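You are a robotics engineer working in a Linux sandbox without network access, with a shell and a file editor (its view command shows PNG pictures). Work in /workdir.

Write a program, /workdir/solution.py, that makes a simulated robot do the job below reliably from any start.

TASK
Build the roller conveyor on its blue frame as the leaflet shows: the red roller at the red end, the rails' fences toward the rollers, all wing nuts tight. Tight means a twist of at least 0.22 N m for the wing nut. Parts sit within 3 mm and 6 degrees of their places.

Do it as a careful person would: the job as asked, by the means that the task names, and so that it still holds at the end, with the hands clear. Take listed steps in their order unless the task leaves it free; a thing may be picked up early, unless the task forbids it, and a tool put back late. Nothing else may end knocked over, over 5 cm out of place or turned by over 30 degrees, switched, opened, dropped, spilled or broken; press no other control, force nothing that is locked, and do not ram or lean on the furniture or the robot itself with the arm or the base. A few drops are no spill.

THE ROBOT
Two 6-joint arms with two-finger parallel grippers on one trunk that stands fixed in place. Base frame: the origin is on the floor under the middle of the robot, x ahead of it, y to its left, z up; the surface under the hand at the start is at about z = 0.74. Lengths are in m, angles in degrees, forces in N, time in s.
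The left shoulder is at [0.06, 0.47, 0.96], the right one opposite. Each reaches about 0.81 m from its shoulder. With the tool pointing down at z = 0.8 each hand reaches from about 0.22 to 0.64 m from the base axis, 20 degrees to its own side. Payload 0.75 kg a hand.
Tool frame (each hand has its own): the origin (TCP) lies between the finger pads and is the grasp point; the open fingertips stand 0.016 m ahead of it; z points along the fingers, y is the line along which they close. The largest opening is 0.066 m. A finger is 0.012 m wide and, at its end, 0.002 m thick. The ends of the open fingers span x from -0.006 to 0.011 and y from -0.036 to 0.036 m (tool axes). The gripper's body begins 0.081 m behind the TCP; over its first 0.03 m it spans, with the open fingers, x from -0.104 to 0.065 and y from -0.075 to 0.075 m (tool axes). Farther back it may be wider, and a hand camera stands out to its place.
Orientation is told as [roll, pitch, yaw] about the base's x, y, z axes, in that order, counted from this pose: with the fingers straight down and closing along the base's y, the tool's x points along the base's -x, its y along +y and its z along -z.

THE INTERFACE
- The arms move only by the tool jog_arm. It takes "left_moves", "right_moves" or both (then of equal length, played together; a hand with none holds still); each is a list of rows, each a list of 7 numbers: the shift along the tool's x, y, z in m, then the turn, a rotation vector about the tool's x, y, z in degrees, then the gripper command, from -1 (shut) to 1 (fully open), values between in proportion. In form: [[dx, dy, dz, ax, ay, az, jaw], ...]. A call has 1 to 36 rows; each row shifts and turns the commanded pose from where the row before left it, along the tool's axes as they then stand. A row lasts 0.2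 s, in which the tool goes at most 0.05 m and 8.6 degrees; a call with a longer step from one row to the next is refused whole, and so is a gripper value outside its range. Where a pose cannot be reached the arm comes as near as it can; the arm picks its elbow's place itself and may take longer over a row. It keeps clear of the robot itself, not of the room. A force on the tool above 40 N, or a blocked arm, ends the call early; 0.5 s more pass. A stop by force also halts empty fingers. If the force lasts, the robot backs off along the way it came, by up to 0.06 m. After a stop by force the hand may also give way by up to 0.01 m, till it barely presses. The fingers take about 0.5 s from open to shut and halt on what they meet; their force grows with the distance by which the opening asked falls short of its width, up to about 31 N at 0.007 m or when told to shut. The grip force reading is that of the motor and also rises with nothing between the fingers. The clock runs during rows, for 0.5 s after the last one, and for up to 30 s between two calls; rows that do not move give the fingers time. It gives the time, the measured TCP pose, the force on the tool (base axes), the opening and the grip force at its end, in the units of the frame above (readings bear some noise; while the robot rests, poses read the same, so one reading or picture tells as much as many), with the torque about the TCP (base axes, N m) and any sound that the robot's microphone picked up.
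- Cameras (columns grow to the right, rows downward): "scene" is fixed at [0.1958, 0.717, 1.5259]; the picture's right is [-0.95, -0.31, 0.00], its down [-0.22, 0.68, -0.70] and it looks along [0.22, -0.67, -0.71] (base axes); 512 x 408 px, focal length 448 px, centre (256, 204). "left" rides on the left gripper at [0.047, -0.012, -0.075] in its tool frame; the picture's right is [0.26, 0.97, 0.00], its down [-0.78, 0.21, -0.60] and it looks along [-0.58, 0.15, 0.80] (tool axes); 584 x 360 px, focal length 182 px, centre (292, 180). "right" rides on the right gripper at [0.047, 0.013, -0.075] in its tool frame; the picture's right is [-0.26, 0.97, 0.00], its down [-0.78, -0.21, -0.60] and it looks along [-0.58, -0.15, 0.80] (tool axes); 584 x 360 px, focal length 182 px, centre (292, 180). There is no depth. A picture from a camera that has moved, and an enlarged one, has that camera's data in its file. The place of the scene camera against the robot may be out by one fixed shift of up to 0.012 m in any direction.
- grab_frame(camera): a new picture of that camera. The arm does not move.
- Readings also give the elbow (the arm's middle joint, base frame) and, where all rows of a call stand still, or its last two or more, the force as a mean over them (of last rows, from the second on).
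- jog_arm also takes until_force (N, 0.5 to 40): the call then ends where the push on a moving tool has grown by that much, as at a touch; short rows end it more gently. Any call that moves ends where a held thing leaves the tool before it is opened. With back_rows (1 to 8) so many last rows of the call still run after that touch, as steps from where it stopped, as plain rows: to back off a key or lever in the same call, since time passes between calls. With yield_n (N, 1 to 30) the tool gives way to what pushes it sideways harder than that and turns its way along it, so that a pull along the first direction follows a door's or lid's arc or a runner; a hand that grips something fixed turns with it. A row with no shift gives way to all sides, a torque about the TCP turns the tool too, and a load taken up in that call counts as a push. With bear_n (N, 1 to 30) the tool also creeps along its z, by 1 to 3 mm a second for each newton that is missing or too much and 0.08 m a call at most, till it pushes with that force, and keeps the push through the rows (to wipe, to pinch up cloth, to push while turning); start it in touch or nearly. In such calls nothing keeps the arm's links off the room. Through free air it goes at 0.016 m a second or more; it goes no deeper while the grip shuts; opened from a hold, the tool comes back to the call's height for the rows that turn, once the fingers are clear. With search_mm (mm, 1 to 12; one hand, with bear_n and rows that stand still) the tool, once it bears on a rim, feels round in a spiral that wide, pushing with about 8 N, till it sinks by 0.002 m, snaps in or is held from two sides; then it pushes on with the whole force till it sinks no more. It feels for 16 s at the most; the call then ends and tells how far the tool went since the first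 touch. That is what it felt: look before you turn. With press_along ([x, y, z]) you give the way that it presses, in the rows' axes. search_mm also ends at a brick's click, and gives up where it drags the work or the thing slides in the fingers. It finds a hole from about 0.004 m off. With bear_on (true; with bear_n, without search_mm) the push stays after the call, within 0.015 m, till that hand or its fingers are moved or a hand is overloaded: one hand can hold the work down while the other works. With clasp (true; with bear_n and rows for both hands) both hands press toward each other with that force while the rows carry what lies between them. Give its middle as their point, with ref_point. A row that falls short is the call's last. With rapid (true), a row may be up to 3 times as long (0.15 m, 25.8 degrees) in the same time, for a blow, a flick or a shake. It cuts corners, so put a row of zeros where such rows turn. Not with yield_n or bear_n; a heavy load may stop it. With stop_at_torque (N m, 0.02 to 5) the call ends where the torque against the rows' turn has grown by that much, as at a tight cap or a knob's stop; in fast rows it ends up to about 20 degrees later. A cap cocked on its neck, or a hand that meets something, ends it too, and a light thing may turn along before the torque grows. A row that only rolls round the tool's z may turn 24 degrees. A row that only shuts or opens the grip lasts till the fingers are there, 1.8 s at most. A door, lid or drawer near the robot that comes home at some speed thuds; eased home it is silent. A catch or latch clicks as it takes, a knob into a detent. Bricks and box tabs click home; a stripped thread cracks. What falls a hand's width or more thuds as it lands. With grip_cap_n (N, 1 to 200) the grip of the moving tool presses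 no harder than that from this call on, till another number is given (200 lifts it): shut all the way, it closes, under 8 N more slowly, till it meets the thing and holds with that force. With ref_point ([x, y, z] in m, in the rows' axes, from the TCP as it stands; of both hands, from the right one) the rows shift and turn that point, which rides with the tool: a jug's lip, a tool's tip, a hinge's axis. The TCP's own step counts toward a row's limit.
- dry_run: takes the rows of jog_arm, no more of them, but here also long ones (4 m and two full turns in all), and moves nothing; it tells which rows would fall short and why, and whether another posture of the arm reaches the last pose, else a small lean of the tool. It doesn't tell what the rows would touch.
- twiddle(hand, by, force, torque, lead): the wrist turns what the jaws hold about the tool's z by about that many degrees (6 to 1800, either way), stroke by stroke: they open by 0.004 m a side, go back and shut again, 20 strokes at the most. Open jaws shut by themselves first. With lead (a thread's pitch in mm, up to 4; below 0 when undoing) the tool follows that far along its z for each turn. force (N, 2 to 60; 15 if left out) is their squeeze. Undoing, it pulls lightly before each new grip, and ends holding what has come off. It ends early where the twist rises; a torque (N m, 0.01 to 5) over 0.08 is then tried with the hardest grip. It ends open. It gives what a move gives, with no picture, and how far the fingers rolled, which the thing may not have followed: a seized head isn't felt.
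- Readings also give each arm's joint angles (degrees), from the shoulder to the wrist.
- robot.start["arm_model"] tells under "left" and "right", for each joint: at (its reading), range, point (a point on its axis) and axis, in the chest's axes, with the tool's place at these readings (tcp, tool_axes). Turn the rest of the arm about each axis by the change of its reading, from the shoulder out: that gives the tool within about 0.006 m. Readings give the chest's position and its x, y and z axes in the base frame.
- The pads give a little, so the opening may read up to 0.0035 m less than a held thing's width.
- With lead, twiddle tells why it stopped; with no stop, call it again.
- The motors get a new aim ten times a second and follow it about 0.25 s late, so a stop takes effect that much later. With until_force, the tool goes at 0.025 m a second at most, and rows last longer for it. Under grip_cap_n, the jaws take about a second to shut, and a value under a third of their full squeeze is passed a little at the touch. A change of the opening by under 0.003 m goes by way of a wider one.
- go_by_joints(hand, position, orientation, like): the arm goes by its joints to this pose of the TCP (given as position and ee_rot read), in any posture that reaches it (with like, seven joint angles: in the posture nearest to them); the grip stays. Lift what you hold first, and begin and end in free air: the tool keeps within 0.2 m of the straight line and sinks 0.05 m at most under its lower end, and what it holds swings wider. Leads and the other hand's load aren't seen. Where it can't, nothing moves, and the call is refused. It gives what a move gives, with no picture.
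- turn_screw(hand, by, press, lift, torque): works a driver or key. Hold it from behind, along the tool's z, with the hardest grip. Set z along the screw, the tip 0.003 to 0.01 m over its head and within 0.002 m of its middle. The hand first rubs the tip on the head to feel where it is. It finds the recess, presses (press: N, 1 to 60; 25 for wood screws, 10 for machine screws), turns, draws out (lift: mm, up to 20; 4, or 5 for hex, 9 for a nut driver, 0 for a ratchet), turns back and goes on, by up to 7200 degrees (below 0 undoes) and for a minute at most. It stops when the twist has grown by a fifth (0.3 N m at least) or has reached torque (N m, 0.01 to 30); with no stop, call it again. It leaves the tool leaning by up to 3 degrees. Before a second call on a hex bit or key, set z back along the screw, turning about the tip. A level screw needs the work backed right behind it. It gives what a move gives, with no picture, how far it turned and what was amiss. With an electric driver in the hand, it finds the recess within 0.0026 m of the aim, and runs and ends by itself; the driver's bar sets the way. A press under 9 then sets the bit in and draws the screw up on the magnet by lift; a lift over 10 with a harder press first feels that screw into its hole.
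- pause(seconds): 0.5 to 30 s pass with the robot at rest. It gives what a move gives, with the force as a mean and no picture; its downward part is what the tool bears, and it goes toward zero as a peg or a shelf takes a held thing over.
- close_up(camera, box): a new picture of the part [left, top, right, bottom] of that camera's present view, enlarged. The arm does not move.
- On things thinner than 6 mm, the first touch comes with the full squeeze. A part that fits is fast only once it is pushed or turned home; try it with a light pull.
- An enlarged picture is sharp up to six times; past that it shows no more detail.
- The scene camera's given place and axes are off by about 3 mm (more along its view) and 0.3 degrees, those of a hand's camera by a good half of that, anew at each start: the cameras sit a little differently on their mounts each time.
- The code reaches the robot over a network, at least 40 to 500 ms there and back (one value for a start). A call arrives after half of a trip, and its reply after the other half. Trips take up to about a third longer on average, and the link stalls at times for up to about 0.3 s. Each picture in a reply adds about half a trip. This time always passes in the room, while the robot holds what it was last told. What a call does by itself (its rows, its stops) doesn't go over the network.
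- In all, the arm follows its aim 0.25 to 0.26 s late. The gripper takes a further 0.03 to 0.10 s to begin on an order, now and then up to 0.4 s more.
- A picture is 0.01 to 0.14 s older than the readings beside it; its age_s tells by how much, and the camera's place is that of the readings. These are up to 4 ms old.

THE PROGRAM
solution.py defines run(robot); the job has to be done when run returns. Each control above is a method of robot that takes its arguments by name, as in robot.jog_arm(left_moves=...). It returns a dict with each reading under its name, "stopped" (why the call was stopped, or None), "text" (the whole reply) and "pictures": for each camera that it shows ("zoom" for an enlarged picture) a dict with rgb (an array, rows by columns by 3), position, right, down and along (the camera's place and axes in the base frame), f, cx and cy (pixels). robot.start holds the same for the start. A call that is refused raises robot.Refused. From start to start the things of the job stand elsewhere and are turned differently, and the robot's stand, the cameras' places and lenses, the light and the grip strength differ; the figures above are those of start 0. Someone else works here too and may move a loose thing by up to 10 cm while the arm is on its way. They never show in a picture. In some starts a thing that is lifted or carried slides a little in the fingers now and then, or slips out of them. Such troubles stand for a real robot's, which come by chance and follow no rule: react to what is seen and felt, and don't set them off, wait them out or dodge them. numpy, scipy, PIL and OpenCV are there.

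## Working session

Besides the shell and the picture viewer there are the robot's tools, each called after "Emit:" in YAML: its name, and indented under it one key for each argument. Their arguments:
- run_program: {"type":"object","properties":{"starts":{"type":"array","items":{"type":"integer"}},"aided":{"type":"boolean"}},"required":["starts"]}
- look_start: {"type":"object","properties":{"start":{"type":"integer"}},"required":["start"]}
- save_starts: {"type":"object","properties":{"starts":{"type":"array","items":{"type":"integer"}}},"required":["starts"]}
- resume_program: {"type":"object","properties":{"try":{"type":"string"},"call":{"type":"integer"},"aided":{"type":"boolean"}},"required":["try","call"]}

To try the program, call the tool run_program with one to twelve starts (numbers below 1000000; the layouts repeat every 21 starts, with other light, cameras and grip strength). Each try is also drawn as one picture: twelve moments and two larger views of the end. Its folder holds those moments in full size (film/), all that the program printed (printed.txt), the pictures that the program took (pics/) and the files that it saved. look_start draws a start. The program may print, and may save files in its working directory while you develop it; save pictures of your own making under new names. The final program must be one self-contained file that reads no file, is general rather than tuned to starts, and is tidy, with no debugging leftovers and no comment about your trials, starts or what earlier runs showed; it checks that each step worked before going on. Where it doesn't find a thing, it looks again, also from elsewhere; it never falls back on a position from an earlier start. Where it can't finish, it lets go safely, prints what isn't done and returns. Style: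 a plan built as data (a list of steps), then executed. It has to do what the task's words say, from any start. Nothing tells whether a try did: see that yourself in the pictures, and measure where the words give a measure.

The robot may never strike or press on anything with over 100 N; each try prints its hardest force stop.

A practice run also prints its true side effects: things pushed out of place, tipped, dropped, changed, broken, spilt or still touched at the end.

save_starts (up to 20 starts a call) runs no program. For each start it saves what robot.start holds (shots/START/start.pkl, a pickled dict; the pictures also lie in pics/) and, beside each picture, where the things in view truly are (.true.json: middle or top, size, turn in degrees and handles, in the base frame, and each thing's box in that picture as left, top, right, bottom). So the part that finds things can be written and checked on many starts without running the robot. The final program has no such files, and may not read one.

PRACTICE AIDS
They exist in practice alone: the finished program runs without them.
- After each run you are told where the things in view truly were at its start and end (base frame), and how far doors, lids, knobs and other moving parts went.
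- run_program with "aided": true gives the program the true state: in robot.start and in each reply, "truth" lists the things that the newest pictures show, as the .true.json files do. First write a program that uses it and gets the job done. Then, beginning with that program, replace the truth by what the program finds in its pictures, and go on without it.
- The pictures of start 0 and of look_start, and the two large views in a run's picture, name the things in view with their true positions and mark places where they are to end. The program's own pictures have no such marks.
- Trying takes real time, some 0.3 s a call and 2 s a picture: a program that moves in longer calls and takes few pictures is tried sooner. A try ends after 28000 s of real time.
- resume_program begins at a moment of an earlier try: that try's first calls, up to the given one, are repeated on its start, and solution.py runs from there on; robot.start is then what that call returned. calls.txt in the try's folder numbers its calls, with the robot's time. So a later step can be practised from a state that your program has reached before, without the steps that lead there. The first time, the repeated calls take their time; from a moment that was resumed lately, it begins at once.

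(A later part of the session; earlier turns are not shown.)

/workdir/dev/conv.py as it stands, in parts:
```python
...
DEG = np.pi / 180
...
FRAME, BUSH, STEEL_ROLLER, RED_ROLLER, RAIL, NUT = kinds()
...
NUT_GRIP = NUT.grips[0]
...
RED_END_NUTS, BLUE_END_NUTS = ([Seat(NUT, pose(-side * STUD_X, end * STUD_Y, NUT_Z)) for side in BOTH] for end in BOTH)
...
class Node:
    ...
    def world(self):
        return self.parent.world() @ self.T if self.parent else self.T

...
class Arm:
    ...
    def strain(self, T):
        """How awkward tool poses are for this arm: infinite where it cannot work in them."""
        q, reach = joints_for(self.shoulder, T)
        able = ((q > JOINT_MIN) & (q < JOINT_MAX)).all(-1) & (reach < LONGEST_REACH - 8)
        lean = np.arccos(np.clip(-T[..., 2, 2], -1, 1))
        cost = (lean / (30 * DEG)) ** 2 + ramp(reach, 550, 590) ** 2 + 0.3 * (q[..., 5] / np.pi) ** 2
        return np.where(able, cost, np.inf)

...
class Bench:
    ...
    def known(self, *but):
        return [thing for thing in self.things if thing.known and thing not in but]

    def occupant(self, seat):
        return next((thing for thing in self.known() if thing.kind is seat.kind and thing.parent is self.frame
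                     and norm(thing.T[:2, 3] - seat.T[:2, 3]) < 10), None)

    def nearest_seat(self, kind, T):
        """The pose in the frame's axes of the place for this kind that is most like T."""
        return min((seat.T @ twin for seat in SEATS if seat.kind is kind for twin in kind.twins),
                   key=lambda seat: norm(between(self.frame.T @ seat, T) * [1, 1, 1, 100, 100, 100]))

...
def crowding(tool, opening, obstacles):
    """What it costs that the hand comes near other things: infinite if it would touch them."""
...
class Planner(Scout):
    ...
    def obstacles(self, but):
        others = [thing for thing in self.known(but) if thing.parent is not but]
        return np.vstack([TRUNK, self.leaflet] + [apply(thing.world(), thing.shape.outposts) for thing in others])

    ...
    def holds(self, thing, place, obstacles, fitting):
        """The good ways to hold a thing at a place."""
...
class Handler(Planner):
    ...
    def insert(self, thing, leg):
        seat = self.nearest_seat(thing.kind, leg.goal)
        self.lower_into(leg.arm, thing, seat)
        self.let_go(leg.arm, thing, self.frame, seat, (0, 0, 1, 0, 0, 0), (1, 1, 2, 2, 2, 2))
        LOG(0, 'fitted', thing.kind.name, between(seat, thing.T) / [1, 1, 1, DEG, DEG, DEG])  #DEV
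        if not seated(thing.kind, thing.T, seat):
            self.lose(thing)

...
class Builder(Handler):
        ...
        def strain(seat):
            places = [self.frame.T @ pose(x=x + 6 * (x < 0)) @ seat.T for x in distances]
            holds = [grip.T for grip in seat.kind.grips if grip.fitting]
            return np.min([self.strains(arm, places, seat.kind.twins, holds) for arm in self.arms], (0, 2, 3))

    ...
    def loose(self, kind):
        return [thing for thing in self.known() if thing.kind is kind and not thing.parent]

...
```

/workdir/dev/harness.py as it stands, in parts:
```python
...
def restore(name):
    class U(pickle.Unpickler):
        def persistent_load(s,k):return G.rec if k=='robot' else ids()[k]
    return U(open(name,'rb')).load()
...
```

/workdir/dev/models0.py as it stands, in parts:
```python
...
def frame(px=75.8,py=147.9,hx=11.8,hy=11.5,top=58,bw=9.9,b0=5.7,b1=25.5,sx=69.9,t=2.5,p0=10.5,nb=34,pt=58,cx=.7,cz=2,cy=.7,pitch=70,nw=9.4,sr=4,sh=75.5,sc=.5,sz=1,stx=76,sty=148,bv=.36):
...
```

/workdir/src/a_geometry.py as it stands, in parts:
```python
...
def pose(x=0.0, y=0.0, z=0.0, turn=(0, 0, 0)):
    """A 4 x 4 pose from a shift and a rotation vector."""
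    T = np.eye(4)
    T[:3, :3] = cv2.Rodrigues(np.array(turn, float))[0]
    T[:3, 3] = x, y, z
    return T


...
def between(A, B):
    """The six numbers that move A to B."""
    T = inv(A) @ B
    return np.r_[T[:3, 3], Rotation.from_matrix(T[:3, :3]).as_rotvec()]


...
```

```bash
cd /workdir && cat src/h_*.py src/i_*.py
```

```text
# ---------------------------------------------------------------- choosing grips and routes

# One carry by one arm. hold: the tool's pose in the thing's axes; goal: the thing's pose at the end.
Leg = namedtuple("Leg", "cost arm grip hold goal", defaults=[np.inf] + [None] * 4)
FINGER_ROOM = 12.0
RAIL_BERTH = Shape(RAIL.shape.solids + [box(about(0, 25), about(10.5, 16), (0, 30))], 30)
TRUNK = np.array(box((TRUNK_FRONT - 40, TRUNK_FRONT), range(-600, 601, 30), [TRUNK_TOP]))


def cheapest(bounds, evaluate, limit=None):
    """Works choices out in the order of their costs' lower bounds; returns the result whose first item is least."""
    best = Leg()
    for flat in np.argsort(bounds, axis=None)[:limit]:
        if bounds.flat[flat] >= best[0] - 0.02:
            break
        best = min(best, evaluate(*np.unravel_index(flat, bounds.shape)), key=lambda result: result[0])
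    return best


def crowding(tool, opening, obstacles):
    """What it costs that the hand comes near other things: infinite if it would touch them."""
    hand = [(PALM, tool)] + [(shape, tool @ pose(y=side * opening / 2)) for side, shape in zip(BOTH, FINGERS)]
    gap = np.inf
    for shape, T in hand:
        margin = 4 * (shape is PALM)
        if apply(T, shape.corners)[:, 2].min() < margin:
            return np.inf
        near = obstacles[norm(obstacles - apply(T, shape.middle)) < shape.radius + 12]
        if len(near):
            gap = min(gap, shape.distance(apply(inv(T), near)).min() - margin)
    return ramp(gap, 7, 1) if gap > 1 else np.inf


class Planner(Scout):
    """Works out which arm takes a thing, by which grip and by way of which place."""

    def __init__(self, robot):
        super().__init__(robot)
        self.random, self.variety = np.random.default_rng(0), 0.0

    def obstacles(self, but):
        others = [thing for thing in self.known(but) if thing.parent is not but]
        return np.vstack([TRUNK, self.leaflet] + [apply(thing.world(), thing.shape.outposts) for thing in others])

    def strains(self, arm, poses, twins, holds):
        """The strain of holding a thing at these poses, by pose, twin and hold."""
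        tools = (np.array(poses)[:, None] @ np.array(twins))[:, :, None] @ np.array(holds)
        strains, downward = np.full(tools.shape[:3], np.inf), tools[..., 2, 2] < -0.55
        if downward.any():
            strains[downward] = arm.strain(tools[downward])
        return strains

    def holds(self, thing, place, obstacles, fitting):
        """The good ways to hold a thing at a place."""
        twins, legs = thing.kind.twins, []
        for arm, grip in product(self.arms, thing.kind.grips):
            if grip.fitting or not fitting:
                costs = self.strains(arm, [place], twins, [grip.T]).ravel() + grip.cost
                costs += self.variety * self.random.random(len(twins))
                legs.append(cheapest(costs, lambda t: Leg(
                    costs[t] + crowding(place @ twins[t] @ grip.T, grip.span + FINGER_ROOM, obstacles), arm, grip, twins[t] @ grip.T)))
        least = min(leg.cost for leg in legs)
        return [leg for leg in legs if leg.cost < least + 3]

    def route(self, thing, goals, extra=0.0, fitting=False, onward=None):
        """The best carry to one of the goals, each with an extra cost; taking it on from there by one of the onward holds counts too."""
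        obstacles, twins = self.obstacles(thing), thing.kind.twins
        ends = [self.holds(thing, thing.T, obstacles, fitting)]
        if onward is not None:
            ends.append(onward)
        if not len(goals) or not all(ends):
            return Leg()
        extra = extra + self.variety * self.random.random(len(goals))
        bounds = [np.dstack([leg.cost + self.strains(leg.arm, goals, twins, [leg.grip.T]) for leg in legs]) for legs in ends]

        def carry(end, g):
            def by(t, k):
                leg = ends[end][k]
                tool = goals[g] @ twins[t] @ leg.grip.T
                cost = bounds[end][g, t, k] + crowding(tool, leg.grip.span + FINGER_ROOM, obstacles)
                return leg._replace(cost=cost, goal=tool @ inv(leg.hold))
            return cheapest(bounds[end][g], by)

        def to(g):
            legs = [carry(end, g) for end in range(len(ends))]
            return legs[0]._replace(cost=extra[g] + sum(leg.cost for leg in legs))
        return cheapest(extra + sum(bound.min((1, 2)) for bound in bounds), to, 400)

    def zone(self, xs, half_y):
        """The map's cells in a rectangle that is given in the frame's axes."""
        return fill(footprint([]), [(apply(self.frame.T, box(xs, about(0, half_y), [0]))[:, :2] - MAP_CORNER) / CELL])

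    def lying_in(self, zone):
        return [thing for thing in self.known(self.frame) if not thing.parent
                and (zone & footprint([(RAIL_BERTH if thing.kind is RAIL else thing.shape, thing.T)])).any()]

    def spots(self, thing, barred=0, tilt=pose()):
        """Poses in which a thing has room on the bare table."""
        yaws, margin, step = ([90], 9, (4, 1)) if thing.kind is RAIL else (range(0, 180, 30), 16, (6, 6))
        if tilt[2, 2] < 1:
            yaws = range(0, 360, 45)
        taken = self.cradle | barred | footprint([(other.shape, other.world()) for other in self.known(thing)])
        half, found = int((norm(thing.shape.corners).max() + margin) / CELL) + 2, []
        for yaw in yaws:
            turn = rz(yaw * DEG) @ lying(thing.shape, tilt)
            outlines = [apply(turn, solid)[:, :2] / CELL + half for solid in thing.shape.solids]
            stamp = fill(np.zeros((2 * half + 1,) * 2, np.uint8), outlines, margin / CELL)
            room = cv2.erode(self.table & ~taken, stamp, borderValue=0) & (MAP_POINTS[..., 0] < 660)
            found += [pose(*place) @ turn for place in MAP_POINTS[::step[0], ::step[1]][room[::step[0], ::step[1]] > 0]]
        return np.reshape(found, (-1, 4, 4))

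    def relay(self, thing, onward, barred=0):
        """A carry to a spot from which one of these holds can take the thing on; its cost is that of the whole way."""
        spots = self.spots(thing, barred)
        return self.route(thing, spots, norm(spots[:, :3, 3] - thing.T[:3, 3]) / 1500, onward=onward)

    def park(self, thing, barred=0, drift=(0, 0)):
        """A carry to an easy spot nearby, where the thing is set down as upright as one grip allows."""
        for tilt in (pose(), rx(35 * DEG), rx(np.pi / 2), ry(np.pi / 2)):
            if tilt[2, 2] > thing.T[2, 2] - 0.1:
                spots = self.spots(thing, barred, tilt)
                way = spots[:, :2, 3] - thing.T[:2, 3]
                remote = ramp(np.min([norm(spots[:, :2, 3] - arm.shoulder[:2]) for arm in self.arms], 0), 530, 680)
                leg = self.route(thing, spots, norm(way) / 300 + 6 * remote - way @ drift)
                if leg.arm:
                    return leg
        return Leg()

    def clearing(self, distance):
        """Where to park the things that are in the way if the frame slides that far; None if it cannot be done."""
        low, high = min(distance, 0) - FRAME_HALF_X, max(distance, 0) + FRAME_HALF_X
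        over_edge = self.frame.T[0, 3] + low < MAP_POINTS[self.table > 0][:, 0].min() + 5
        if distance and (over_edge or (self.zone((low, high), FRAME_HALF_Y + 3) & self.cradle).any()):
            return None
        in_the_way = self.lying_in(self.zone((low - 12 * (distance < 0), high + 12 * (distance > 0)), FRAME_HALF_Y + 6 * (distance != 0)))
        starts = {thing: thing.T for thing in sorted(in_the_way, key=lambda thing: (thing.kind is RAIL, -thing.T[0, 3] * distance))}
        for aside in (0, 1, -1):
            moves = []
            for thing in starts:
                leg = self.park(thing, self.zone((low - 6, high + 6), FRAME_HALF_Y + 6), (thing.kind is RAIL) * np.array([-0.1, aside / 150]))
                if not leg.arm:
                    break
                moves.append((thing, leg.goal))
                thing.T = leg.goal
            for thing, T in starts.items():
                thing.T = T
            if len(moves) == len(starts):
                return moves
        return None


# ---------------------------------------------------------------- handling

EMPTY = 1.0
HOVER = 42.0
SLIDE_IN_HAND = np.array([0.4, 0.15, 0.4, 0.6, 1.2, 0.6])
NUT_PITCH, PAST_WINGS = 1.5, 46.0
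TIGHT = 0.48  # N m as read; the reading holds up to about 0.15 N m of the joints' own friction


class Handler(Planner):
    """Picks things up, sets them down and fits them."""

    def lose(self, thing):
        thing.known = False
        raise Trouble(f"the {thing.kind.name} is not where it was thought to be")

    def reach_round(self, thing, leg, opening):
        """Brings the open fingers round a thing."""
        arm = leg.arm
        self.travel(arm, raised(thing.world() @ leg.hold, HOVER), opening)
        if not self.look(arm, thing):
            self.lose(thing)
        arm.settle(raised(thing.world() @ leg.hold, HOVER), FINGERTIP, (2.5, 2.5, 15))
        arm.line(raised(thing.world() @ leg.hold, 1))
        self.look(arm, thing, 0)
        arm.settle(thing.world() @ leg.hold, FINGERTIP, (1, 1, 1.5))

    def close_on(self, thing, leg):
        if not leg.arm:
            raise Trouble(f"the {thing.kind.name} cannot be gripped")
        self.reach_round(thing, leg, leg.grip.span + FINGER_ROOM)
        leg.arm.grip(0)
        LOG(1, 'gripped', leg.arm.opening, leg.arm.reply[leg.arm.name + '_finger_force'])  #DEV
        if not max(EMPTY, leg.grip.width - 3.5) < leg.arm.opening < leg.grip.span + 1.5:
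            leg.arm.release(leg.grip.span + FINGER_ROOM)
            self.lose(thing)

    def see_hold(self, arm, thing):
        """Sees how the thing lies in the fingers now."""
        if arm.opening < EMPTY:
            raise Trouble(f"the {thing.kind.name} has slipped out")
        return self.look(arm, thing, SLIDE_IN_HAND, 8 * SLIDE_IN_HAND)

    def check_hold(self, arm, thing):
        if not self.see_hold(arm, thing):
            raise Trouble(f"the {thing.kind.name} is not seen in the fingers")

    def pick(self, thing, leg):
        LOG(0, 'pick', thing.kind.name, thing.world()[:3, 3].round(), leg.arm and (leg.arm.name + ' cost %.2f lean %.0f w %.0f to %s' % (leg.cost, np.arccos(-(thing.world() @ leg.hold)[2, 2]) / DEG, leg.grip.width, leg.goal[:3, 3].round())))  #DEV
        self.close_on(thing, leg)
        thing.origin = thing.world()
        thing.hand_over(leg.arm.tool, inv(leg.hold), (1, 0, 1, 0, 1, 0), (0.6, 0.4, 1, 2, 3, 1.5))
        self.belief.blur(thing, variances((0, 0, 0, 0, 0, leg.grip.spin)))
        leg.arm.line(raised(leg.arm.tool.world(), 30))
        self.see_hold(leg.arm, thing)

    def let_go(self, arm, thing, parent, ideal, free, spread):
        thing.hand_over(parent, ideal, free, spread)
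        arm.release(arm.opening + FINGER_ROOM)
        arm.line(raised(arm.tool.world(), HOVER))
        if not self.look(arm, thing):
            self.lose(thing)

    def set_down(self, arm, thing, goal):
        self.travel(arm, raised(goal @ inv(thing.T), 35))
        self.see_hold(arm, thing)
        arm.line(raised(goal @ inv(thing.T), 3))
        arm.inch(UP * (goal[2, 3] - thing.world()[2, 3] - 2.5), touching=True)
        self.let_go(arm, thing, None, goal, (1, 1, 0, 0, 0, 1), on_table(1.5, 2))

    def shift(self, thing, leg):
        self.pick(thing, leg)
        self.set_down(leg.arm, thing, leg.goal)

    def lower_into(self, arm, thing, seat):
        """Lines the held thing up over a place in the frame and lowers it till it bears there."""
        def goal(height):
            return raised(self.frame.T @ seat, thing.kind.entry + height) @ inv(thing.T)

        def miss():
            return (self.frame.T @ seat - thing.world())[:3, 3]

        self.travel(arm, goal(16))
        for _ in range(5):
            for height, within in ((9, (1.5, 1.5, 4)), (4.5, (0.5, 0.5, 3))):
                self.check_hold(arm, thing)
                if not self.look(arm, self.frame) and height == 9:
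                    arm.line(goal(120))
                    if not self.look(arm, self.frame):
                        self.lose(self.frame)
                    arm.line(goal(height))
                if norm(between(arm.tool.world(), goal(0))[3:]) > 0.7 * DEG:
                    arm.line(goal(height))
                arm.settle(goal(height), thing.T[:3, 3], within)
            for _ in range(8):
                before = miss()
                arm.inch(np.maximum(before - 4 * UP, -8), touching=True)
                LOG(1, 'down', miss(), between(arm.tool.world(), goal(0))[3:] / DEG, arm.reply[arm.name + '_ft_force'])  #DEV
                if miss()[2] - before[2] < 1:
                    break
            self.check_hold(arm, thing)
            if miss()[2] > -min(4, thing.kind.entry / 2):
                return
            LOG(0, 'BLOCKED', miss())  #DEV
            arm.line(raised(arm.tool.world(), thing.kind.entry + 9 + miss()[2]))
        raise Trouble(f"the {thing.kind.name} does not go in")

    def insert(self, thing, leg):
        seat = self.nearest_seat(thing.kind, leg.goal)
        self.lower_into(leg.arm, thing, seat)
        self.let_go(leg.arm, thing, self.frame, seat, (0, 0, 1, 0, 0, 0), (1, 1, 2, 2, 2, 2))
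        LOG(0, 'fitted', thing.kind.name, between(seat, thing.T) / [1, 1, 1, DEG, DEG, DEG])  #DEV
        if not seated(thing.kind, thing.T, seat):
            self.lose(thing)

    def start_nut(self, nut, leg):
        """Sets the held nut on its stud, turns it onto the thread and tries it with a light pull."""
        arm, top = leg.arm, self.nearest_seat(NUT, leg.goal)
        top = raised(top, STUD_TOP - NUT.entry - NUT_Z)
        self.lower_into(arm, nut, top @ rz(arm.solve(self.frame.T @ top @ inv(nut.T))[5] + 145 * DEG))
        arm.roll(290 * DEG)
        self.check_hold(arm, nut)
        height = nut.world()[2, 3]
        arm.inch(3 * UP, touching=True)
        LOG(0, 'started', (inv(self.frame.T) @ nut.world() - top)[:3, 3], 'rose', nut.world()[2, 3] - height, arm.reply[arm.name + '_ft_force'], 'in tool', nut.T[:3, 3])  #DEV
        if nut.world()[2, 3] > max(height + 1.5, top[2, 3] + 1):
            raise Trouble("the wing nut has not taken the thread")
        nut.hand_over(self.frame, top, (0, 0, 1, 0, 0, 1), (0.1, 0.1, 1, 0.5, 0.5, 6))
        arm.release(PAST_WINGS)

    def tighten(self, nut):
        """Runs a nut down by half turns, with the fingers on its hub between the wings, and pulls it tight."""
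        def grips_of(arm):
            holds = [twin @ NUT_GRIP.T for twin in NUT.twins]
            return min(holds, key=lambda hold: abs(arm.solve(nut.world() @ hold)[5] + 70 * DEG))

        arm = min(self.arms, key=lambda arm: arm.strain(nut.world() @ grips_of(arm)) - 2 * (arm in self.out))
        if norm(arm.tool.world()[:3, 3] - nut.world()[:3, 3]) > 30:
            self.reach_round(nut, Leg(0, arm, NUT_GRIP, grips_of(arm)), PAST_WINGS)
        for stroke in range(36):
            arm.roll(arm.solve(nut.world() @ grips_of(arm))[5] - arm.q[5], 23)
            self.see_nut(arm, nut, stroke % 3 == 0)
            arm.settle(nut.world() @ grips_of(arm), FINGERTIP * UP, (1.1, 1.1, 1.5))
            arm.grip(0)
            if not 12 < arm.opening < 19:
                arm.release(PAST_WINGS)
                self.lose(nut)
            before = arm.q[5]
            tight = arm.roll(min(np.pi, 150 * DEG - before), stop_at_torque=0.2) and self.pull_tight(arm)
            nut.T = raised(nut.T, (before - arm.q[5]) / (2 * np.pi) * NUT_PITCH) @ rz(before - arm.q[5] + 15 * DEG * tight)
            LOG(1, 'stroke', nut.T[2, 3], arm.twist(), arm.opening, arm.reply[arm.name + '_ft_force'])  #DEV
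            arm.release(PAST_WINGS)
            if tight:
                self.see_nut(arm, nut, True)
                arm.line(raised(arm.tool.world(), HOVER))
                LOG(0, 'tight', stroke, nut.T[2, 3])  #DEV
                if nut.T[2, 3] < NUT_Z + 1.5:
                    return
                raise Trouble("the wing nut is stiff before it is down")
        raise Trouble("the wing nut does not get tight")

    def see_nut(self, arm, nut, with_frame):
        """Sees how far the nut has got, and where the frame has crept to meanwhile."""
        self.frame.loosen(on_table(1.5, 0.4))
        if with_frame:
            self.look(arm, self.frame)
        if not self.look(arm, nut, (0.1, 0.1, 0.5, 0, 0, 6), (2, 2, 2, 0, 0, 25)):
            self.lose(nut)

    def pull_tight(self, arm):
        """Turns on in small steps; tells whether the twist has stood above the mark twice running."""
        twists = [0]
        for _ in range(16):
            if min(twists[-2:]) > TIGHT or arm.q[5] > JOINT_MAX[5]:
                break
            arm.roll((0.7 if twists[-1] > TIGHT else 2.5) * DEG)
            twists.append(arm.twist())
        LOG(0, 'twists', np.array(twists))  #DEV
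        return min(twists[-2:]) > TIGHT

    def slide_frame(self, distance):
        """Slides the frame over the table along its own x, in short pulls that make up for the arm's give."""
        frame = self.frame
        frame.kind = FRAME_WITH_RAILS if all(map(self.occupant, RAIL_SEATS)) else FRAME
        leg = self.route(frame, [frame.T @ pose(x=distance)])
        self.close_on(frame, leg)
        arm, start, way = leg.arm, leg.arm.tool.world(), frame.T[:3, 0] * np.sign(distance)
        LOG(0, 'slide', distance, arm.name, leg.cost)  #DEV

        def gone():
            return apply(arm.tool.world(), FINGERTIP) - apply(start, FINGERTIP)

        try:
            for _ in range(int(abs(distance) / 4) + 12):
                if gone() @ way > abs(distance) - 2:
                    break
                twisted = (start[:3, :3] @ between(start, arm.tool.world())[3:])[2]
                arm.shift_aim([way * min(gone() @ way + 8, abs(distance)) - gone()], -0.7 * twisted)
                LOG(1, 'slid', gone(), arm.reply[arm.name + '_ft_force'], between(start, arm.tool.world())[3:] / DEG, arm.opening)  #DEV
            else:
                raise Trouble("the frame does not slide")
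        finally:
            frame.put(None, pose(*gone()[:2]) @ frame.T, on_table(3, 2))
            arm.release(leg.grip.span + FINGER_ROOM)
            arm.line(raised(arm.tool.world(), 60))
        self.overview(arm)
        if not frame.known:
            self.lose(frame)
        LOG(0, 'frame at', between(pose(), frame.T) / [1, 1, 1, DEG, DEG, DEG])  #DEV

    def empty_hands(self):
        """Puts what is held back where it came from."""
        for arm, thing in product(self.arms, self.known()):
            if thing.parent is arm.tool and arm.opening < EMPTY:
                thing.put(None, thing.world(), 0)
                thing.known = False
                arm.grip(FINGER_ROOM)
            elif thing.parent is arm.tool:
                self.set_down(arm, thing, thing.origin)
```

```bash
cd /workdir && cat src/j_*.py dev/harness.py dev/whole.py dev/ed.py lg.sh dev/dry.py
```

```text
# ---------------------------------------------------------------- the job

RELAY_COST = 1.3


class Builder(Handler):
    """The steps of the job."""

    def slide_clear(self, distance, moves):
        if moves is None:
            raise Trouble("the frame's way cannot be cleared")
        for thing, spot in moves:
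            self.shift(thing, self.route(thing, [spot]))
        if distance:
            self.slide_frame(distance)

    def draw_near(self, seats, later=()):
        """Slides the frame toward the robot till these seats and the parts behind it are in reach, and, if that is
        cheap, the later seats too."""
        distances = np.arange(0, -201, -8)

        def strain(seat):
            places = [self.frame.T @ pose(x=x + 6 * (x < 0)) @ seat.T for x in distances]
            holds = [grip.T for grip in seat.kind.grips if grip.fitting]
            return np.min([self.strains(arm, places, seat.kind.twins, holds) for arm in self.arms], (0, 2, 3))

        def worst(group):
            return np.max([strain(seat) for seat in group], 0, initial=0)

        def hemmed_in(thing):
            around = [np.vstack([self.leaflet, apply(self.frame.T @ pose(x=x + 12 * (x < 0)), FRAME.shape.outposts)]) for x in distances]
            return [min([8] + [leg.cost for leg in self.holds(thing, thing.T, obstacles, False)]) for obstacles in around]

        def with_clearing(k):
            moves = self.clearing(distances[k])
            return Leg() if moves is None else (costs[k] + 0.15 * len(moves), (distances[k], moves))
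        costs = worst(seats) + np.minimum(worst(later), 0.8) - distances / 400 + 0.4 * (distances < 0)
        for thing in self.lying_in(self.zone((FRAME_HALF_X, 400), FRAME_HALF_Y + 30)):
            costs += hemmed_in(thing)
        choice = cheapest(costs, with_clearing)[1]
        if choice is None:
            raise Trouble("the frame cannot be brought within reach")
        LOG(0, 'draw', choice[0], 'strain', worst(seats)[distances == choice[0]], (worst(later) + 0 * distances)[distances == choice[0]], [(t.kind.name, t.T[:2, 3].round(), T[:2, 3].round()) for t, T in choice[1]])  #DEV
        self.slide_clear(*choice)

    def loose(self, kind):
        return [thing for thing in self.known() if thing.kind is kind and not thing.parent]

    def ready(self, seat):
        """Brings the handiest loose part for a seat to where one hand can take it and fit it."""
        for _ in range(5):
            goal = self.frame.T @ seat.T
            inside = [thing for thing in self.lying_in(self.zone(about(0, FRAME_HALF_X), FRAME_HALF_Y)) if thing.kind is seat.kind]
            legs = {thing: self.route(thing, [goal], fitting=True) for thing in inside or self.loose(seat.kind)}
            thing = min(legs, key=lambda thing: (legs[thing].cost, norm(thing.T[:3, 3] - goal[:3, 3])))
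            leg = Leg()
            if legs[thing].cost > RELAY_COST:
                leg = self.relay(thing, self.holds(thing, goal, self.obstacles(thing), True))
            if legs[thing].cost < leg.cost + RELAY_COST:
                return thing, legs[thing]
            leg = leg if leg.arm else self.park(thing)
            if leg.arm:
                self.shift(thing, leg)
            else:
                self.draw_near([seat])
        raise Trouble(f"no {seat.kind.name} can be brought to its place")

    def pass_over(self, thing, arm):
        """Gets a part to where that arm can take it for fitting, out of the frame's way if there is room."""
        lane = self.zone((-400, FRAME_HALF_X), FRAME_HALF_Y + 6)
        onward = [Leg(0, arm, grip, grip.T) for grip in thing.kind.grips if grip.fitting]
        for _ in range(5):
            at_hand = any(leg.arm is arm for leg in self.holds(thing, thing.T, self.obstacles(thing), True))
            aside = thing not in self.lying_in(lane)
            leg = Leg() if at_hand and aside else self.relay(thing, onward, lane)
            if at_hand and not leg.arm:
                return
            if aside and leg.cost > 2 * RELAY_COST:
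                leg = self.relay(thing, onward)
            self.shift(thing, leg if leg.arm else self.park(thing))
        raise Trouble(f"the {thing.kind.name} cannot be passed to the {arm.name} hand")

    def share_out(self):
        """Passes parts from hand to hand while the frame's inside, which both hands reach, is still free."""
        right, left = self.arms
        for nut in sorted(self.loose(NUT), key=lambda nut: norm(nut.T[:2, 3] - right.shoulder[:2]))[len(RED_END_NUTS):]:
            self.pass_over(nut, left)
        for roller in self.loose(RED_ROLLER):
            if self.route(roller, [self.frame.T @ RED_SEAT.T], fitting=True).cost > 2.5 + self.variety:
                self.pass_over(roller, right)
        self.slide_clear(0, self.clearing(0))

    def fit(self, seat):
        if not self.occupant(seat):
            thing, leg = self.ready(seat)
            self.pick(thing, leg)
            SAVE(self, 'held')  #DEV
            (self.start_nut if seat.kind is NUT else self.insert)(thing, leg)

    def fasten(self, seat):
        self.fit(seat)
        self.tighten(self.occupant(seat))

    def push_back(self):
        for _ in range(3):
            distance = apply(inv(self.frame.T), self.home)[0]
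            if abs(distance) < 20:
                return
            self.slide_clear(distance, self.clearing(distance))
        raise Trouble("the frame is not back in its place")

    def stand_clear(self):
        for arm in self.out:
            self.withdraw(arm)

    def carry_out(self, step, attempts):
        """Tries a step till it works, with more varied grips and places each time. Tells whether it did."""
        for attempt in range(attempts):
            self.variety = 0.5 * max(0, attempt - 1)
            LOG(0, 'STEP', [s is step for s in PLAN + WIND_UP].index(True), step.text, attempt)  #DEV
            try:
                if attempt:
                    self.empty_hands()
                    if self.frame.known:
                        self.overview(self.out[0])
                    self.find_all()
                step.action(self, *step.arguments)
                SAVE(self, [s is step for s in PLAN + WIND_UP].index(True))  #DEV
                return True
            except (Trouble, self.robot.Refused) as trouble:
                print(f"Trying to {step.text}: {trouble}.")
                LOG(0, 'TROUBLE', trouble)  #DEV
        return False


Step = namedtuple("Step", "text action arguments", defaults=[()])
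PLAN = [
    Step("find the frame and the parts", Builder.survey),
    Step("bring the frame within reach", Builder.draw_near, (SEATS[:-4], SEATS[-4:])),
    *[Step("set a saddle bush into its notch", Builder.fit, [seat]) for seat in BUSH_SEATS],
    Step("lay the other parts ready for the hands that will fit them", Builder.share_out),
    *[Step("lay a steel roller into its bushes", Builder.fit, [seat]) for seat in STEEL_SEATS],
    Step("lay the red roller in at the red end", Builder.fit, [RED_SEAT]),
    *[Step("put a guide rail over its studs", Builder.fit, [seat]) for seat in RAIL_SEATS],
    Step("bring the blue end within reach", Builder.draw_near, [BLUE_END_NUTS]),
    *[Step("screw a wing nut tight at the blue end", Builder.fasten, [seat]) for seat in BLUE_END_NUTS],
    Step("bring the red end within reach", Builder.draw_near, [RED_END_NUTS]),
    *[Step("screw a wing nut tight at the red end", Builder.fasten, [seat]) for seat in RED_END_NUTS],
    Step("slide the conveyor back to where the frame stood", Builder.push_back),
    Step("take the hands away", Builder.stand_clear),
]
WIND_UP = [Step("put down what is held", Builder.empty_hands), *PLAN[-2:]]
ATTEMPTS = 8


def run(robot):
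    builder = Builder(robot)
    for done, step in enumerate(PLAN):
        if not builder.carry_out(step, ATTEMPTS):
            for last in WIND_UP:
                builder.carry_out(last, 1)
            print("Not done: " + "; ".join(rest.text for rest in PLAN[done:-2] or [step]) + ".")
            return
    print("The conveyor is built.")
"""dev only: logging hooks, state snapshots"""
import os,sys,pickle,builtins,time,io
import numpy as np,cv2
cv2.setNumThreads(1)
import conv
from conv import *
from rec import Rec
np.set_printoptions(precision=2,suppress=True,linewidth=250)
class G:rec=None;f=None;level=0
def LOG(level,*a):
    s=' '.join('%.2f'%x if isinstance(x,(float,np.floating)) else str(np.array(x,float)) if isinstance(x,tuple) else str(x) for x in a)
    if G.rec:print(f'{level} {G.rec.n} {G.rec.__dict__.get("clock",0):.0f}s','  '*level+s,file=G.f,flush=True)
    elif level<=G.level:print('  '*level+s)
SHAPES={k.name:k.shape for k in KIT};SHAPES.update(f0=FINGERS[0],f1=FINGERS[1])
def sname(s):return next(k for k,v in SHAPES.items() if v is s)
def NOTE(_kind,**kw):
    if 'blockers' in kw:kw['blockers']=[(sname(s),T) for s,T in kw['blockers']]
    if G.rec:G.rec.put((_kind,G.rec.n,kw,None))
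def SEEN(b,arm,node,expected,cov,seen):
    d=between(expected,seen.T);n=sname(node.shape)
    LOG(1,'see',n,'q',float(seen.quality),'sh',float(seen.share),'chi %.0f'%(d@np.linalg.solve(cov,d)),d[:3].round(1),(d[3:]/DEG).round(1))
    NOTE('fit',tag=n,kind=n,T=seen.T,T0=expected,quality=seen.quality,blockers=b.blockers(arm,node,*[t for t in b.known() if t.parent is node]),held=node.parent is arm.tool)
builtins.LOG,builtins.NOTE,builtins.SEEN=LOG,NOTE,SEEN
def ids():return {**{'k'+k.name:k for k in KIT},'kFR':FRAME_WITH_RAILS,**{'s'+k:v for k,v in SHAPES.items()}}
def save(obj,name):
    rev={id(v):k for k,v in ids().items()}
    class P(pickle.Pickler):
        def persistent_id(s,o):return 'robot' if isinstance(o,Rec) else rev.get(id(o))
    with open(name,'wb') as f:P(f).dump(obj)
def restore(name):
    class U(pickle.Unpickler):
        def persistent_load(s,k):return G.rec if k=='robot' else ids()[k]
    return U(open(name,'rb')).load()
def begin(robot):
    G.rec=Rec(robot);G.f=open('log.txt','w');return G.rec
def SAVE(b,tag):
    if G.rec:save(b,f'state_{tag}.pkl');LOG(0,'STATE',tag,time.strftime('%T'))
builtins.SAVE=SAVE
def SAVE(b,tag):
    if G.rec:save(b,f'state_{tag}.pkl' if tag!='held' else f'state_held{G.rec.n}.pkl');LOG(0,'STATE',tag,time.strftime('%T'))
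builtins.SAVE=SAVE
def steps(b,first=0,last=99,attempts=4):
    try:
        for k,step in list(enumerate(PLAN))[first:last]:
            if os.path.exists('/workdir/STOP') or os.path.exists('STOP'):print('stopped at',k);return
            if not b.carry_out(step,attempts):print('gave up at',k,step.text);return
    finally:
        SAVE(b,'end');import resource;r=resource.getrusage(resource.RUSAGE_SELF);print('cpu %.0f s, %.0f MB'%(r.ru_utime,r.ru_maxrss/1024))
import os;os.environ['OMP_NUM_THREADS']=os.environ['OPENBLAS_NUM_THREADS']='1'
import sys;sys.path.insert(0,'/workdir/dev')
from harness import *
def run(robot):
    steps(Builder(begin(robot)))
def sub(f,*pairs):
    import glob
    f=glob.glob('/workdir/src/'+f+'_*.py')[0] if len(f)==1 else f
    s=open(f).read()
    for a,b in zip(pairs[::2],pairs[1::2]):
        assert a in s,(f,a);s=s.replace(a,b)
    open(f,'w').write(s)
def span(f,a,b,new):
    import glob
    f=glob.glob('/workdir/src/'+f+'_*.py')[0]
    s=open(f).read();i=s.index(a);j=s.index(b,i+1) if b else len(s)
    open(f,'w').write(s[:i]+new+s[j:])
#!/bin/sh
# lg.sh RUN first last [regex]
grep -v STATE /workdir/runs/$1/log.txt | awk -v a=${2:-0} -v b=${3:-99999} '$2>=a && $2<=b' | grep -E "^0${4:+|$4}" | grep -v "STEP.* 0$" | sed 's/np.float64//g;s/  */ /g;s/saddle //;s/guide //g;s/wing //g;s/array//g;s/\[ /[/g;s/\. / /g;s/\.\]/]/g'| cut -c3-${W:-150}
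"""dry.py [-v] N|RUN ... : plans the whole job offline on synthetic layouts"""
import sys;sys.path.insert(0,'/workdir/dev')
from mapview import *
FR=[(511,69),(520,80),(510,80),(520,70),(530,90),(530,-30),(510,-30),(510,-20),(461,170),(510,-40),(520,-40),(510,60),(570,-30),(520,-50),(500,-30),(520,-20),(510,110),(520,110),(510,80),(560,20)]
ims=[]
class Dry(Builder):
    random=np.random.default_rng(0);variety=0
    def occupant(s,seat):return None
    def pick(s,thing,leg):
        if not leg.arm:raise Trouble('no grip %s %s'%(thing.kind.name,thing.T[:2,3]))
        l=[round(np.arccos(-(thing.T@leg.hold)[2,2])/DEG),round(np.arccos(-(leg.goal@leg.hold)[2,2])/DEG)]
        LOG(0,'pick',thing.kind.name,thing.T[:2,3].round(),leg.arm.name,leg.cost,'lean',l,'w',leg.grip.width,leg.grip.cost,'to',leg.goal[:2,3].round())
        s.txt+=f' {thing.kind.name.split()[-1][:2]}{leg.arm.name[0].upper()}{l[0]}'+(f'/{l[1]}' if l[0]!=l[1] else '')+'!'*(leg.grip.cost>1)
    def shift(s,thing,leg):s.pick(thing,leg);thing.T=leg.goal;s.txt+='*'
    def insert(s,thing,leg):thing.parent,thing.T=s.frame,inv(s.frame.T)@leg.goal
    start_nut=insert
    def tighten(s,t):pass
    def slide_frame(s,d):
        if any(t.kind is RAIL and t.parent for t in s.things):s.frame.kind=FRAME_WITH_RAILS
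        leg=s.route(s.frame,[s.frame.T@pose(x=d)])
        s.frame.T=s.frame.T@pose(x=d);s.txt+=f' <{d:.0f} c{leg.cost:.1f}>'
        if not s.shown:ims.append(cv2.resize(mapimg(s),None,fx=.55,fy=.55,interpolation=cv2.INTER_AREA));s.shown=1
def synth(n):
    b=restore('/workdir/runs/012_start0/state_survey.pkl');x,y=FR[n];b.frame.T=pose(x,y);rng=np.random.default_rng(n)
    for t in b.things[1:]:t.known=False
    K={'saddle bush':BUSH,'steel roller':STEEL_ROLLER,'brake roller':RED_ROLLER,'guide rail':RAIL,'wing nut':NUT}
    for t in truth(n):
        k=K[t['name']];th=b.missing(k)[0];th.known=True
        th.T=pose(*np.array(t['centre'][:2])*1000)@rz((t['yaw']+(180 if k is RAIL else 90 if 'roller' in k.name else 0))*DEG)@k.rests[0]
    for th in b.missing(RED_ROLLER):
        R=sorted([t for t in b.known() if t.kind is STEEL_ROLLER],key=lambda t:t.T[0,3]);th.T=(R[0].T+R[1].T)/2;th.known=True
    for th in b.missing(NUT):
        while 1:
            p=np.array([x+rng.uniform(-220,140),y+rng.uniform(-420,-190)])
            if min(t.shape.distance(apply(inv(t.T),[[*p,5]]))[0] for t in b.known())>38:break
        th.T=pose(*p)@rz(rng.uniform(0,3.14));th.known=True
    P=MAP_POINTS-[x,y]
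    b.table=np.uint8((P[...,0]>-264)&(P[...,1]>-440)&~((P[...,0]>max([135]+[t.T[0,3]-x+25 for t in b.known() if abs(t.T[1,3]-y)<235]))&(abs(P[...,1])<215)))
    return b
if __name__=='__main__':
  G.level=0 if '-v' in sys.argv else -1
  for r in [a for a in sys.argv[1:] if a!='-v']:
    b=synth(int(r)) if r.isdigit() else restore(f'/workdir/runs/{r}/state_survey.pkl');b.__class__=Dry;b.chart();t=time.time();b.txt='';b.shown=0;b.home=b.frame.T[:3,3]
    try:
        for st in PLAN[1:-1]:st.action(b,*st.arguments)
    except Trouble as e:b.txt+=f' TROUBLE {e}'
    print(r,'%.0fs'%(time.time()-t),b.txt,flush=True)
  if ims:sheet(ims,'/tmp/dry%s.png'%sys.argv[-1],cols=7)
```

```bash
cd /workdir && export OMP_NUM_THREADS=1 OPENBLAS_NUM_THREADS=1 && cat > /tmp/t1.py <<'E'
import sys;sys.path.insert(0,'/workdir/dev')
from harness import *
for r in (0,16,19,14,2,8):
    b=restore(f'/workdir/runs/021_start{r}/state_end.pkl')
    print('==',r,'frame',between(pose(),b.frame.T)/[1,1,1,DEG,DEG,DEG])
    for t in b.known():
        if t.parent is b.frame and t.kind in (RAIL,):
            s=b.nearest_seat(t.kind,t.world())
            print('  ',t.kind.name,between(s,t.T)/[1,1,1,DEG,DEG,DEG])
    nuts=b.loose(NUT)
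    if nuts:
      for seat in BLUE_END_NUTS+RED_END_NUTS:
        if not b.occupant(seat):
            h=b.holds(nuts[0],b.frame.T@seat.T,b.obstacles(nuts[0]),True)
            print('  seat',seat.T[:2,3],[(l.arm.name if l.arm else None,round(float(l.cost),2)) for l in h], [float(a.strain(b.frame.T@seat.T@NUT_GRIP.T)) for a in b.arms], crowding(b.frame.T@seat.T@NUT_GRIP.T,28,b.obstacles(nuts[0])))
E
python3 /tmp/t1.py
```

```text
== 0 frame [392.12  67.66  -0.64  -0.     0.03  -0.7 ]
   guide rail [ 0.    0.    0.2   0.    0.   -0.06]
   guide rail [ 0.11 -0.69  1.3  -0.29 -0.3  -0.06]
  seat [ 76. 148.] [] [inf, 0.002737913281890966] inf
  seat [-76. 148.] [('left', 0.92)] [inf, 0.00819779859599252] 0.6998546068223715
  seat [  76. -148.] [('right', 1.11)] [0.18882357982514028, inf] 0.742747696548791
  seat [ -76. -148.] [('right', 1.02)] [0.047461512926715806, inf] 0.6998546068223691
== 16 frame [458.99 114.12  -0.66   0.09  -0.45   0.88]
   guide rail [ 0.15  0.55  1.87  0.1  -0.43 -0.26]
   guide rail [ 0.33  0.07  2.4  -0.06 -0.03 -0.3 ]
  seat [ 76. 148.] [] [inf, 0.001305196081733199] inf
  seat [-76. 148.] [] [inf, 0.00412517147456795] inf
  seat [  76. -148.] [] [inf, inf] 0.7808589234514471
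  seat [ -76. -148.] [] [0.04130418119457593, inf] inf
== 19 frame [440.58  24.23  -0.81  -0.07  -0.21  -0.02]
   guide rail [-0.08  0.51  1.06 -4.53  0.19 -0.02]
   guide rail [-0.28 -0.29  2.49 -0.37  0.71 -0.17]
  seat [  76. -148.] [] [0.4377519661839555, inf] inf
  seat [ -76. -148.] [('right', 1.5)] [0.03673895619312933, inf] 0.9114426803248037
== 14 frame [410.62 -26.04  -0.55  -0.23  -0.31  -0.22]
   guide rail [ 0.11  0.85  1.9   0.17 -0.35  0.19]
   guide rail [-0.08  0.14  1.47  0.05 -0.08  0.02]
== 2 frame [512.89  67.41  -0.39  -0.03  -0.28  -1.16]
   guide rail [-0.01 -0.47  0.3  -0.23 -0.1  -0.21]
   guide rail [-0.14 -0.02  1.25  0.01  0.11 -0.34]
== 8 frame [308.59 170.66  -0.65   0.35   0.35   1.92]
   guide rail [ 0.06  0.84  1.71  0.11 -0.28  0.12]
   guide rail [ 0.12  0.08  0.11 -0.17  0.01 -0.02]
```

```bash
cd /workdir && for r in 0 2 6 7 8 14 16 19; do echo "== $r"; grep -E "BLOCKED|TROUBLE" runs/021_start$r/log.txt | cut -c1-110 | head -20; done; grep -h "^0.* fitted" runs/021_start*/log.txt | wc -l
```

```text
== 0
0 137 162s TROUBLE the guide rail is not where it was thought to be
0 316 391s BLOCKED [ -1.82  -1.41 -23.03]
0 332 404s BLOCKED [ -1.1   -2.89 -26.58]
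0 772 1029s BLOCKED [-0.5  -1.49 -8.48]
0 784 1039s BLOCKED [-1.15 -1.49 -5.63]
0 806 1059s TROUBLE the guide rail is not where it was thought to be
0 898 1187s TROUBLE no wing nut can be brought to its place
0 989 1302s TROUBLE no wing nut can be brought to its place
0 1078 1435s TROUBLE no wing nut can be brought to its place
0 1164 1565s TROUBLE no wing nut can be brought to its place
== 2
0 681 1229s BLOCKED [ -0.84   1.45 -13.25]
== 6
0 179 292s TROUBLE row 1 steps farther than a row can; nothing moved
0 245 422s TROUBLE row 1 steps farther than a row can; nothing moved
0 429 722s BLOCKED [ -0.81  -4.27 -23.79]
0 447 745s BLOCKED [ -0.53  -4.45 -24.05]
0 739 1282s BLOCKED [ -0.54   1.58 -10.73]
0 861 1473s TROUBLE no guide rail can be brought to its place
0 863 1479s TROUBLE no guide rail can be brought to its place
0 865 1483s TROUBLE no guide rail can be brought to its place
0 867 1487s TROUBLE no guide rail can be brought to its place
== 7
0 292 452s BLOCKED [ -0.94  -2.9  -23.77]
0 376 564s TROUBLE the saddle bush is not where it was thought to be
0 469 729s BLOCKED [ -0.49   1.06 -11.86]
0 545 858s TROUBLE the saddle bush is not where it was thought to be
0 551 872s TROUBLE no saddle bush can be brought to its place
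0 553 881s TROUBLE no saddle bush can be brought to its place
0 555 883s TROUBLE no saddle bush can be brought to its place
== 8
0 158 242s BLOCKED [ -0.79  -1.45 -23.97]
0 717 1208s BLOCKED [-2.15  0.26 -8.91]
0 729 1223s BLOCKED [-2.72  0.7  -9.16]
0 1028 1715s TROUBLE row 1 steps farther than a row can; nothing moved
0 1310 2226s TROUBLE the left arm was stopped: stopped in row 2 (left hand): the force on the tool passed its 
0 1325 2251s TROUBLE the left arm was stopped: stopped in row 2 (left hand): the force on the tool passed its 
0 1340 2275s TROUBLE the left arm was stopped: stopped in row 2 (left hand): the force on the tool passed its 
0 1355 2301s TROUBLE the left arm was stopped: stopped in row 2 (left hand): the force on the tool passed its 
== 14
0 402 584s BLOCKED [ -3.47  -2.92 -28.34]
0 416 599s BLOCKED [ -0.96  -0.07 -21.92]
0 434 618s BLOCKED [ -0.74  -3.58 -24.4 ]
0 457 644s BLOCKED [ -1.61  -3.37 -27.64]
0 478 666s BLOCKED [ -0.69  -0.11 -22.28]
0 479 668s TROUBLE the saddle bush does not go in
0 560 788s BLOCKED [ -0.91  -1.35 -22.87]
0 575 803s BLOCKED [ -1.76  -3.24 -31.79]
0 593 822s BLOCKED [ -0.58  -1.64 -23.36]
0 830 1252s BLOCKED [-3.2   1.69 -6.22]
0 844 1266s BLOCKED [ -1.95   1.47 -11.51]
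0 1389 2182s TROUBLE the wing nut has slipped out
0 1402 2208s TROUBLE the wing nut is not where it was thought to be
0 1418 2237s TROUBLE the wing nut is not where it was thought to be
0 1448 2288s TROUBLE the wing nut is not where it was thought to be
== 16
0 751 1253s BLOCKED [ -2.31   1.2  -18.46]
0 791 1309s BLOCKED [ -3.3   -1.37 -18.45]
0 807 1331s BLOCKED [ -3.12   1.56 -18.89]
0 912 1491s TROUBLE no wing nut can be brought to its place
0 996 1621s TROUBLE no wing nut can be brought to its place
0 1088 1775s TROUBLE no wing nut can be brought to its place
0 1174 1916s TROUBLE no wing nut can be brought to its place
== 19
0 336 493s BLOCKED [ -0.79  -2.27 -24.49]
0 396 573s BLOCKED [ -0.82  -0.8  -22.84]
0 407 583s BLOCKED [ -0.92  -3.9  -29.78]
0 419 595s BLOCKED [ -0.72  -1.87 -23.91]
0 483 688s BLOCKED [ -0.35   1.61 -22.71]
0 598 874s BLOCKED [ -0.51   1.56 -22.92]
0 813 1216s BLOCKED [ -2.3    2.58 -13.45]
0 1204 1841s TROUBLE no wing nut can be brought to its place
0 1295 1971s TROUBLE no wing nut can be brought to its place
0 1385 2105s TROUBLE no wing nut can be brought to its place
0 1472 2239s TROUBLE no wing nut can be brought to its place
104
```

```bash
cd /workdir && ls runs/021_start16 | head -60 | tr '\n' ' '; echo; ls runs/021_start16/film; cat runs/021_start16/printed.txt | tail -5; ./lg.sh 021_start14 385 480 "down|settle|see " | head -120
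```

```text
calls.pkl calls.txt film film.png log.txt pics printed.txt solution.py state_0.pkl state_1.pkl state_10.pkl state_11.pkl state_12.pkl state_13.pkl state_14.pkl state_15.pkl state_16.pkl state_17.pkl state_2.pkl state_3.pkl state_4.pkl state_5.pkl state_6.pkl state_7.pkl state_8.pkl state_9.pkl state_end.pkl state_held168.pkl state_held200.pkl state_held234.pkl state_held283.pkl state_held341.pkl state_held400.pkl state_held457.pkl state_held512.pkl state_held613.pkl state_held648.pkl state_held674.pkl state_held703.pkl state_held736.pkl state_held779.pkl 
00_0s.png
01_48s.png
02_99s.png
03_178s.png
04_274s.png
05_431s.png
06_700s.png
07_864s.png
08_1065s.png
09_1311s.png
10_1613s.png
11_1916s.png
Trying to screw a wing nut tight at the blue end: no wing nut can be brought to its place.
Trying to screw a wing nut tight at the blue end: no wing nut can be brought to its place.
Trying to screw a wing nut tight at the blue end: no wing nut can be brought to its place.
gave up at 18 screw a wing nut tight at the blue end
cpu 102 s, 191 MB
385 564s see frame q 0.83 sh 0.23 chi 1 [0.2 0.1 0.2] [-0 0 0.2]
387 568s settle 1 [0.18 0.37 0.88] [0.02 0.06 0.02]
388 568s see bush q 0.96 sh 0.88 chi 0 [-0.1 0 0.1] [0 -0 -0]
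389 568s see frame q 0.83 sh 0.23 chi 0 [0.1 0.1 -0 ] [0 0 0.1]
399 581s settle 10 [-0.63 0.24 0.21] [-0.42 0.37 0.18]
400 582s down [-2.66 -0.98 -28.51] [-1.12 0.86 -0.07] [5.3, 3.6, 5.6]
401 584s down [-3.5 -2.95 -28.32] [-1.52 1.66 -0.13] [6.3, 4.1, 9.7]
402 584s see bush q 0.95 sh 0.86 chi 0 [-0.1 0 0 ] [0.1 0 0 ]
402 584s BLOCKED [-3.47 -2.92 -28.34]
404 586s see bush q 0.96 sh 0.88 chi 0 [-0 0 0] [0 0 -0]
405 586s see frame q 0.79 sh 0.21 chi 1 [-0 -0.5 -0.1] [-0.1 -0 -0 ]
409 591s settle 3 [0.1 0.61 0.95] [-0.35 0.19 -0.47]
410 591s see bush q 0.96 sh 0.88 chi 0 [-0 0 0] [0 -0 -0]
411 591s see frame q 0.85 sh 0.22 chi 1 [0.1 0.3 0.2] [0 0.1 -0 ]
412 594s settle 1 [-0.24 0.26 -0.03] [-0.72 0.48 -0.33]
413 595s down [-1.82 -1.18 -28.75] [-0.91 0.69 -0.07] [-0.9, 0.5, 2.0]
414 597s down [-0.63 -0.03 -22.4 ] [-0.96 0.56 -0.4 ] [3.6, 2.9, 0.4]
415 599s down [-0.96 -0.06 -21.92] [-1 0.66 -0.5 ] [2.2, -0.8, 8.5]
416 599s see bush q 0.94 sh 0.81 chi 0 [0 0 -0] [0 0 0]
416 599s BLOCKED [-0.96 -0.07 -21.92]
418 601s see bush q 0.97 sh 0.88 chi 0 [-0 0 0] [0 -0 0]
419 601s see frame q 0.84 sh 0.23 chi 1 [0.1 0.2 -0.3] [-0 -0 0.1]
422 605s settle 2 [0.79 -0.62 -1.77] [-0.36 0.22 -0.59]
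423 605s see bush q 0.95 sh 0.88 chi 0 [-0 -0 0] [0 -0 -0]
424 605s see frame q 0.86 sh 0.22 chi 3 [-0.3 0.2 0.5] [0.1 0.1 -0 ]
431 615s settle 6 [0.07 0.47 0.88] [0.59 -0.35 -0.25]
432 617s down [-0.43 -0.7 -25.29] [-0.01 -0.07 -0.51] [1.4, 1.9, 1.1]
433 618s down [-0.76 -3.57 -24.4 ] [-0.38 0.73 -0.47] [6.7, 4.2, 9.3]
434 618s see bush q 0.94 sh 0.86 chi 0 [-0 0 0] [0.1 -0 0 ]
434 618s BLOCKED [-0.74 -3.58 -24.4 ]
436 620s see bush q 0.96 sh 0.88 chi 0 [-0 0 0] [0 -0 0.1]
437 620s see frame q 0.85 sh 0.22 chi 0 [0.2 -0.3 -0.2] [-0.1 -0 0 ]
440 625s settle 3 [0.48 0.24 -2.28] [-0.25 0.51 -0.63]
441 625s see bush q 0.96 sh 0.88 chi 0 [-0 -0 -0] [0 0 -0.1]
442 625s see frame q 0.83 sh 0.22 chi 0 [-0.2 -0.1 0 ] [-0.1 0 0 ]
454 640s settle 11 [0.38 0.25 0.78] [-0.4 0.25 0.02]
455 642s down [-1.71 -0.69 -27.83] [-0.63 0.45 0.18] [-7.3, -5.6, 1.5]
456 644s down [-1.62 -3.37 -27.64] [-1.02 0.75 0.16] [-0.5, 0.6, 3.5]
457 644s see bush q 0.96 sh 0.87 chi 0 [-0 0 0] [0.1 0 0 ]
457 644s BLOCKED [-1.61 -3.37 -27.64]
459 645s see bush q 0.95 sh 0.88 chi 0 [-0 -0 0] [0 0 -0]
460 645s see frame q 0.81 sh 0.21 chi 0 [0 0.1 -0 ] [-0.1 0 0 ]
462 649s settle 1 [-0.26 -1 0.97] [-0.64 0.18 -0.28]
463 649s see bush q 0.97 sh 0.88 chi 0 [0 0 0] [0 -0 0]
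464 649s see frame q 0.82 sh 0.21 chi 0 [0.1 -0.3 0 ] [-0 0 0]
475 663s settle 10 [0.55 -0.06 2.31] [-0.05 0.18 -0.52]
476 664s down [0.12 0.68 -22.65] [-0.62 0.45 -0.89] [4.8, 4.3, 1.4]
477 666s down [-0.71 -0.1 -22.28] [-0.29 0.37 -0.57] [-13.2, -14.1, 8.2]
478 666s see bush q 0.97 sh 0.82 chi 0 [-0 0 -0] [0 0 0]
478 666s BLOCKED [-0.69 -0.11 -22.28]
479 668s TROUBLE the bush does not go in
479 668s STEP 7 set a bush into its notch 1
```

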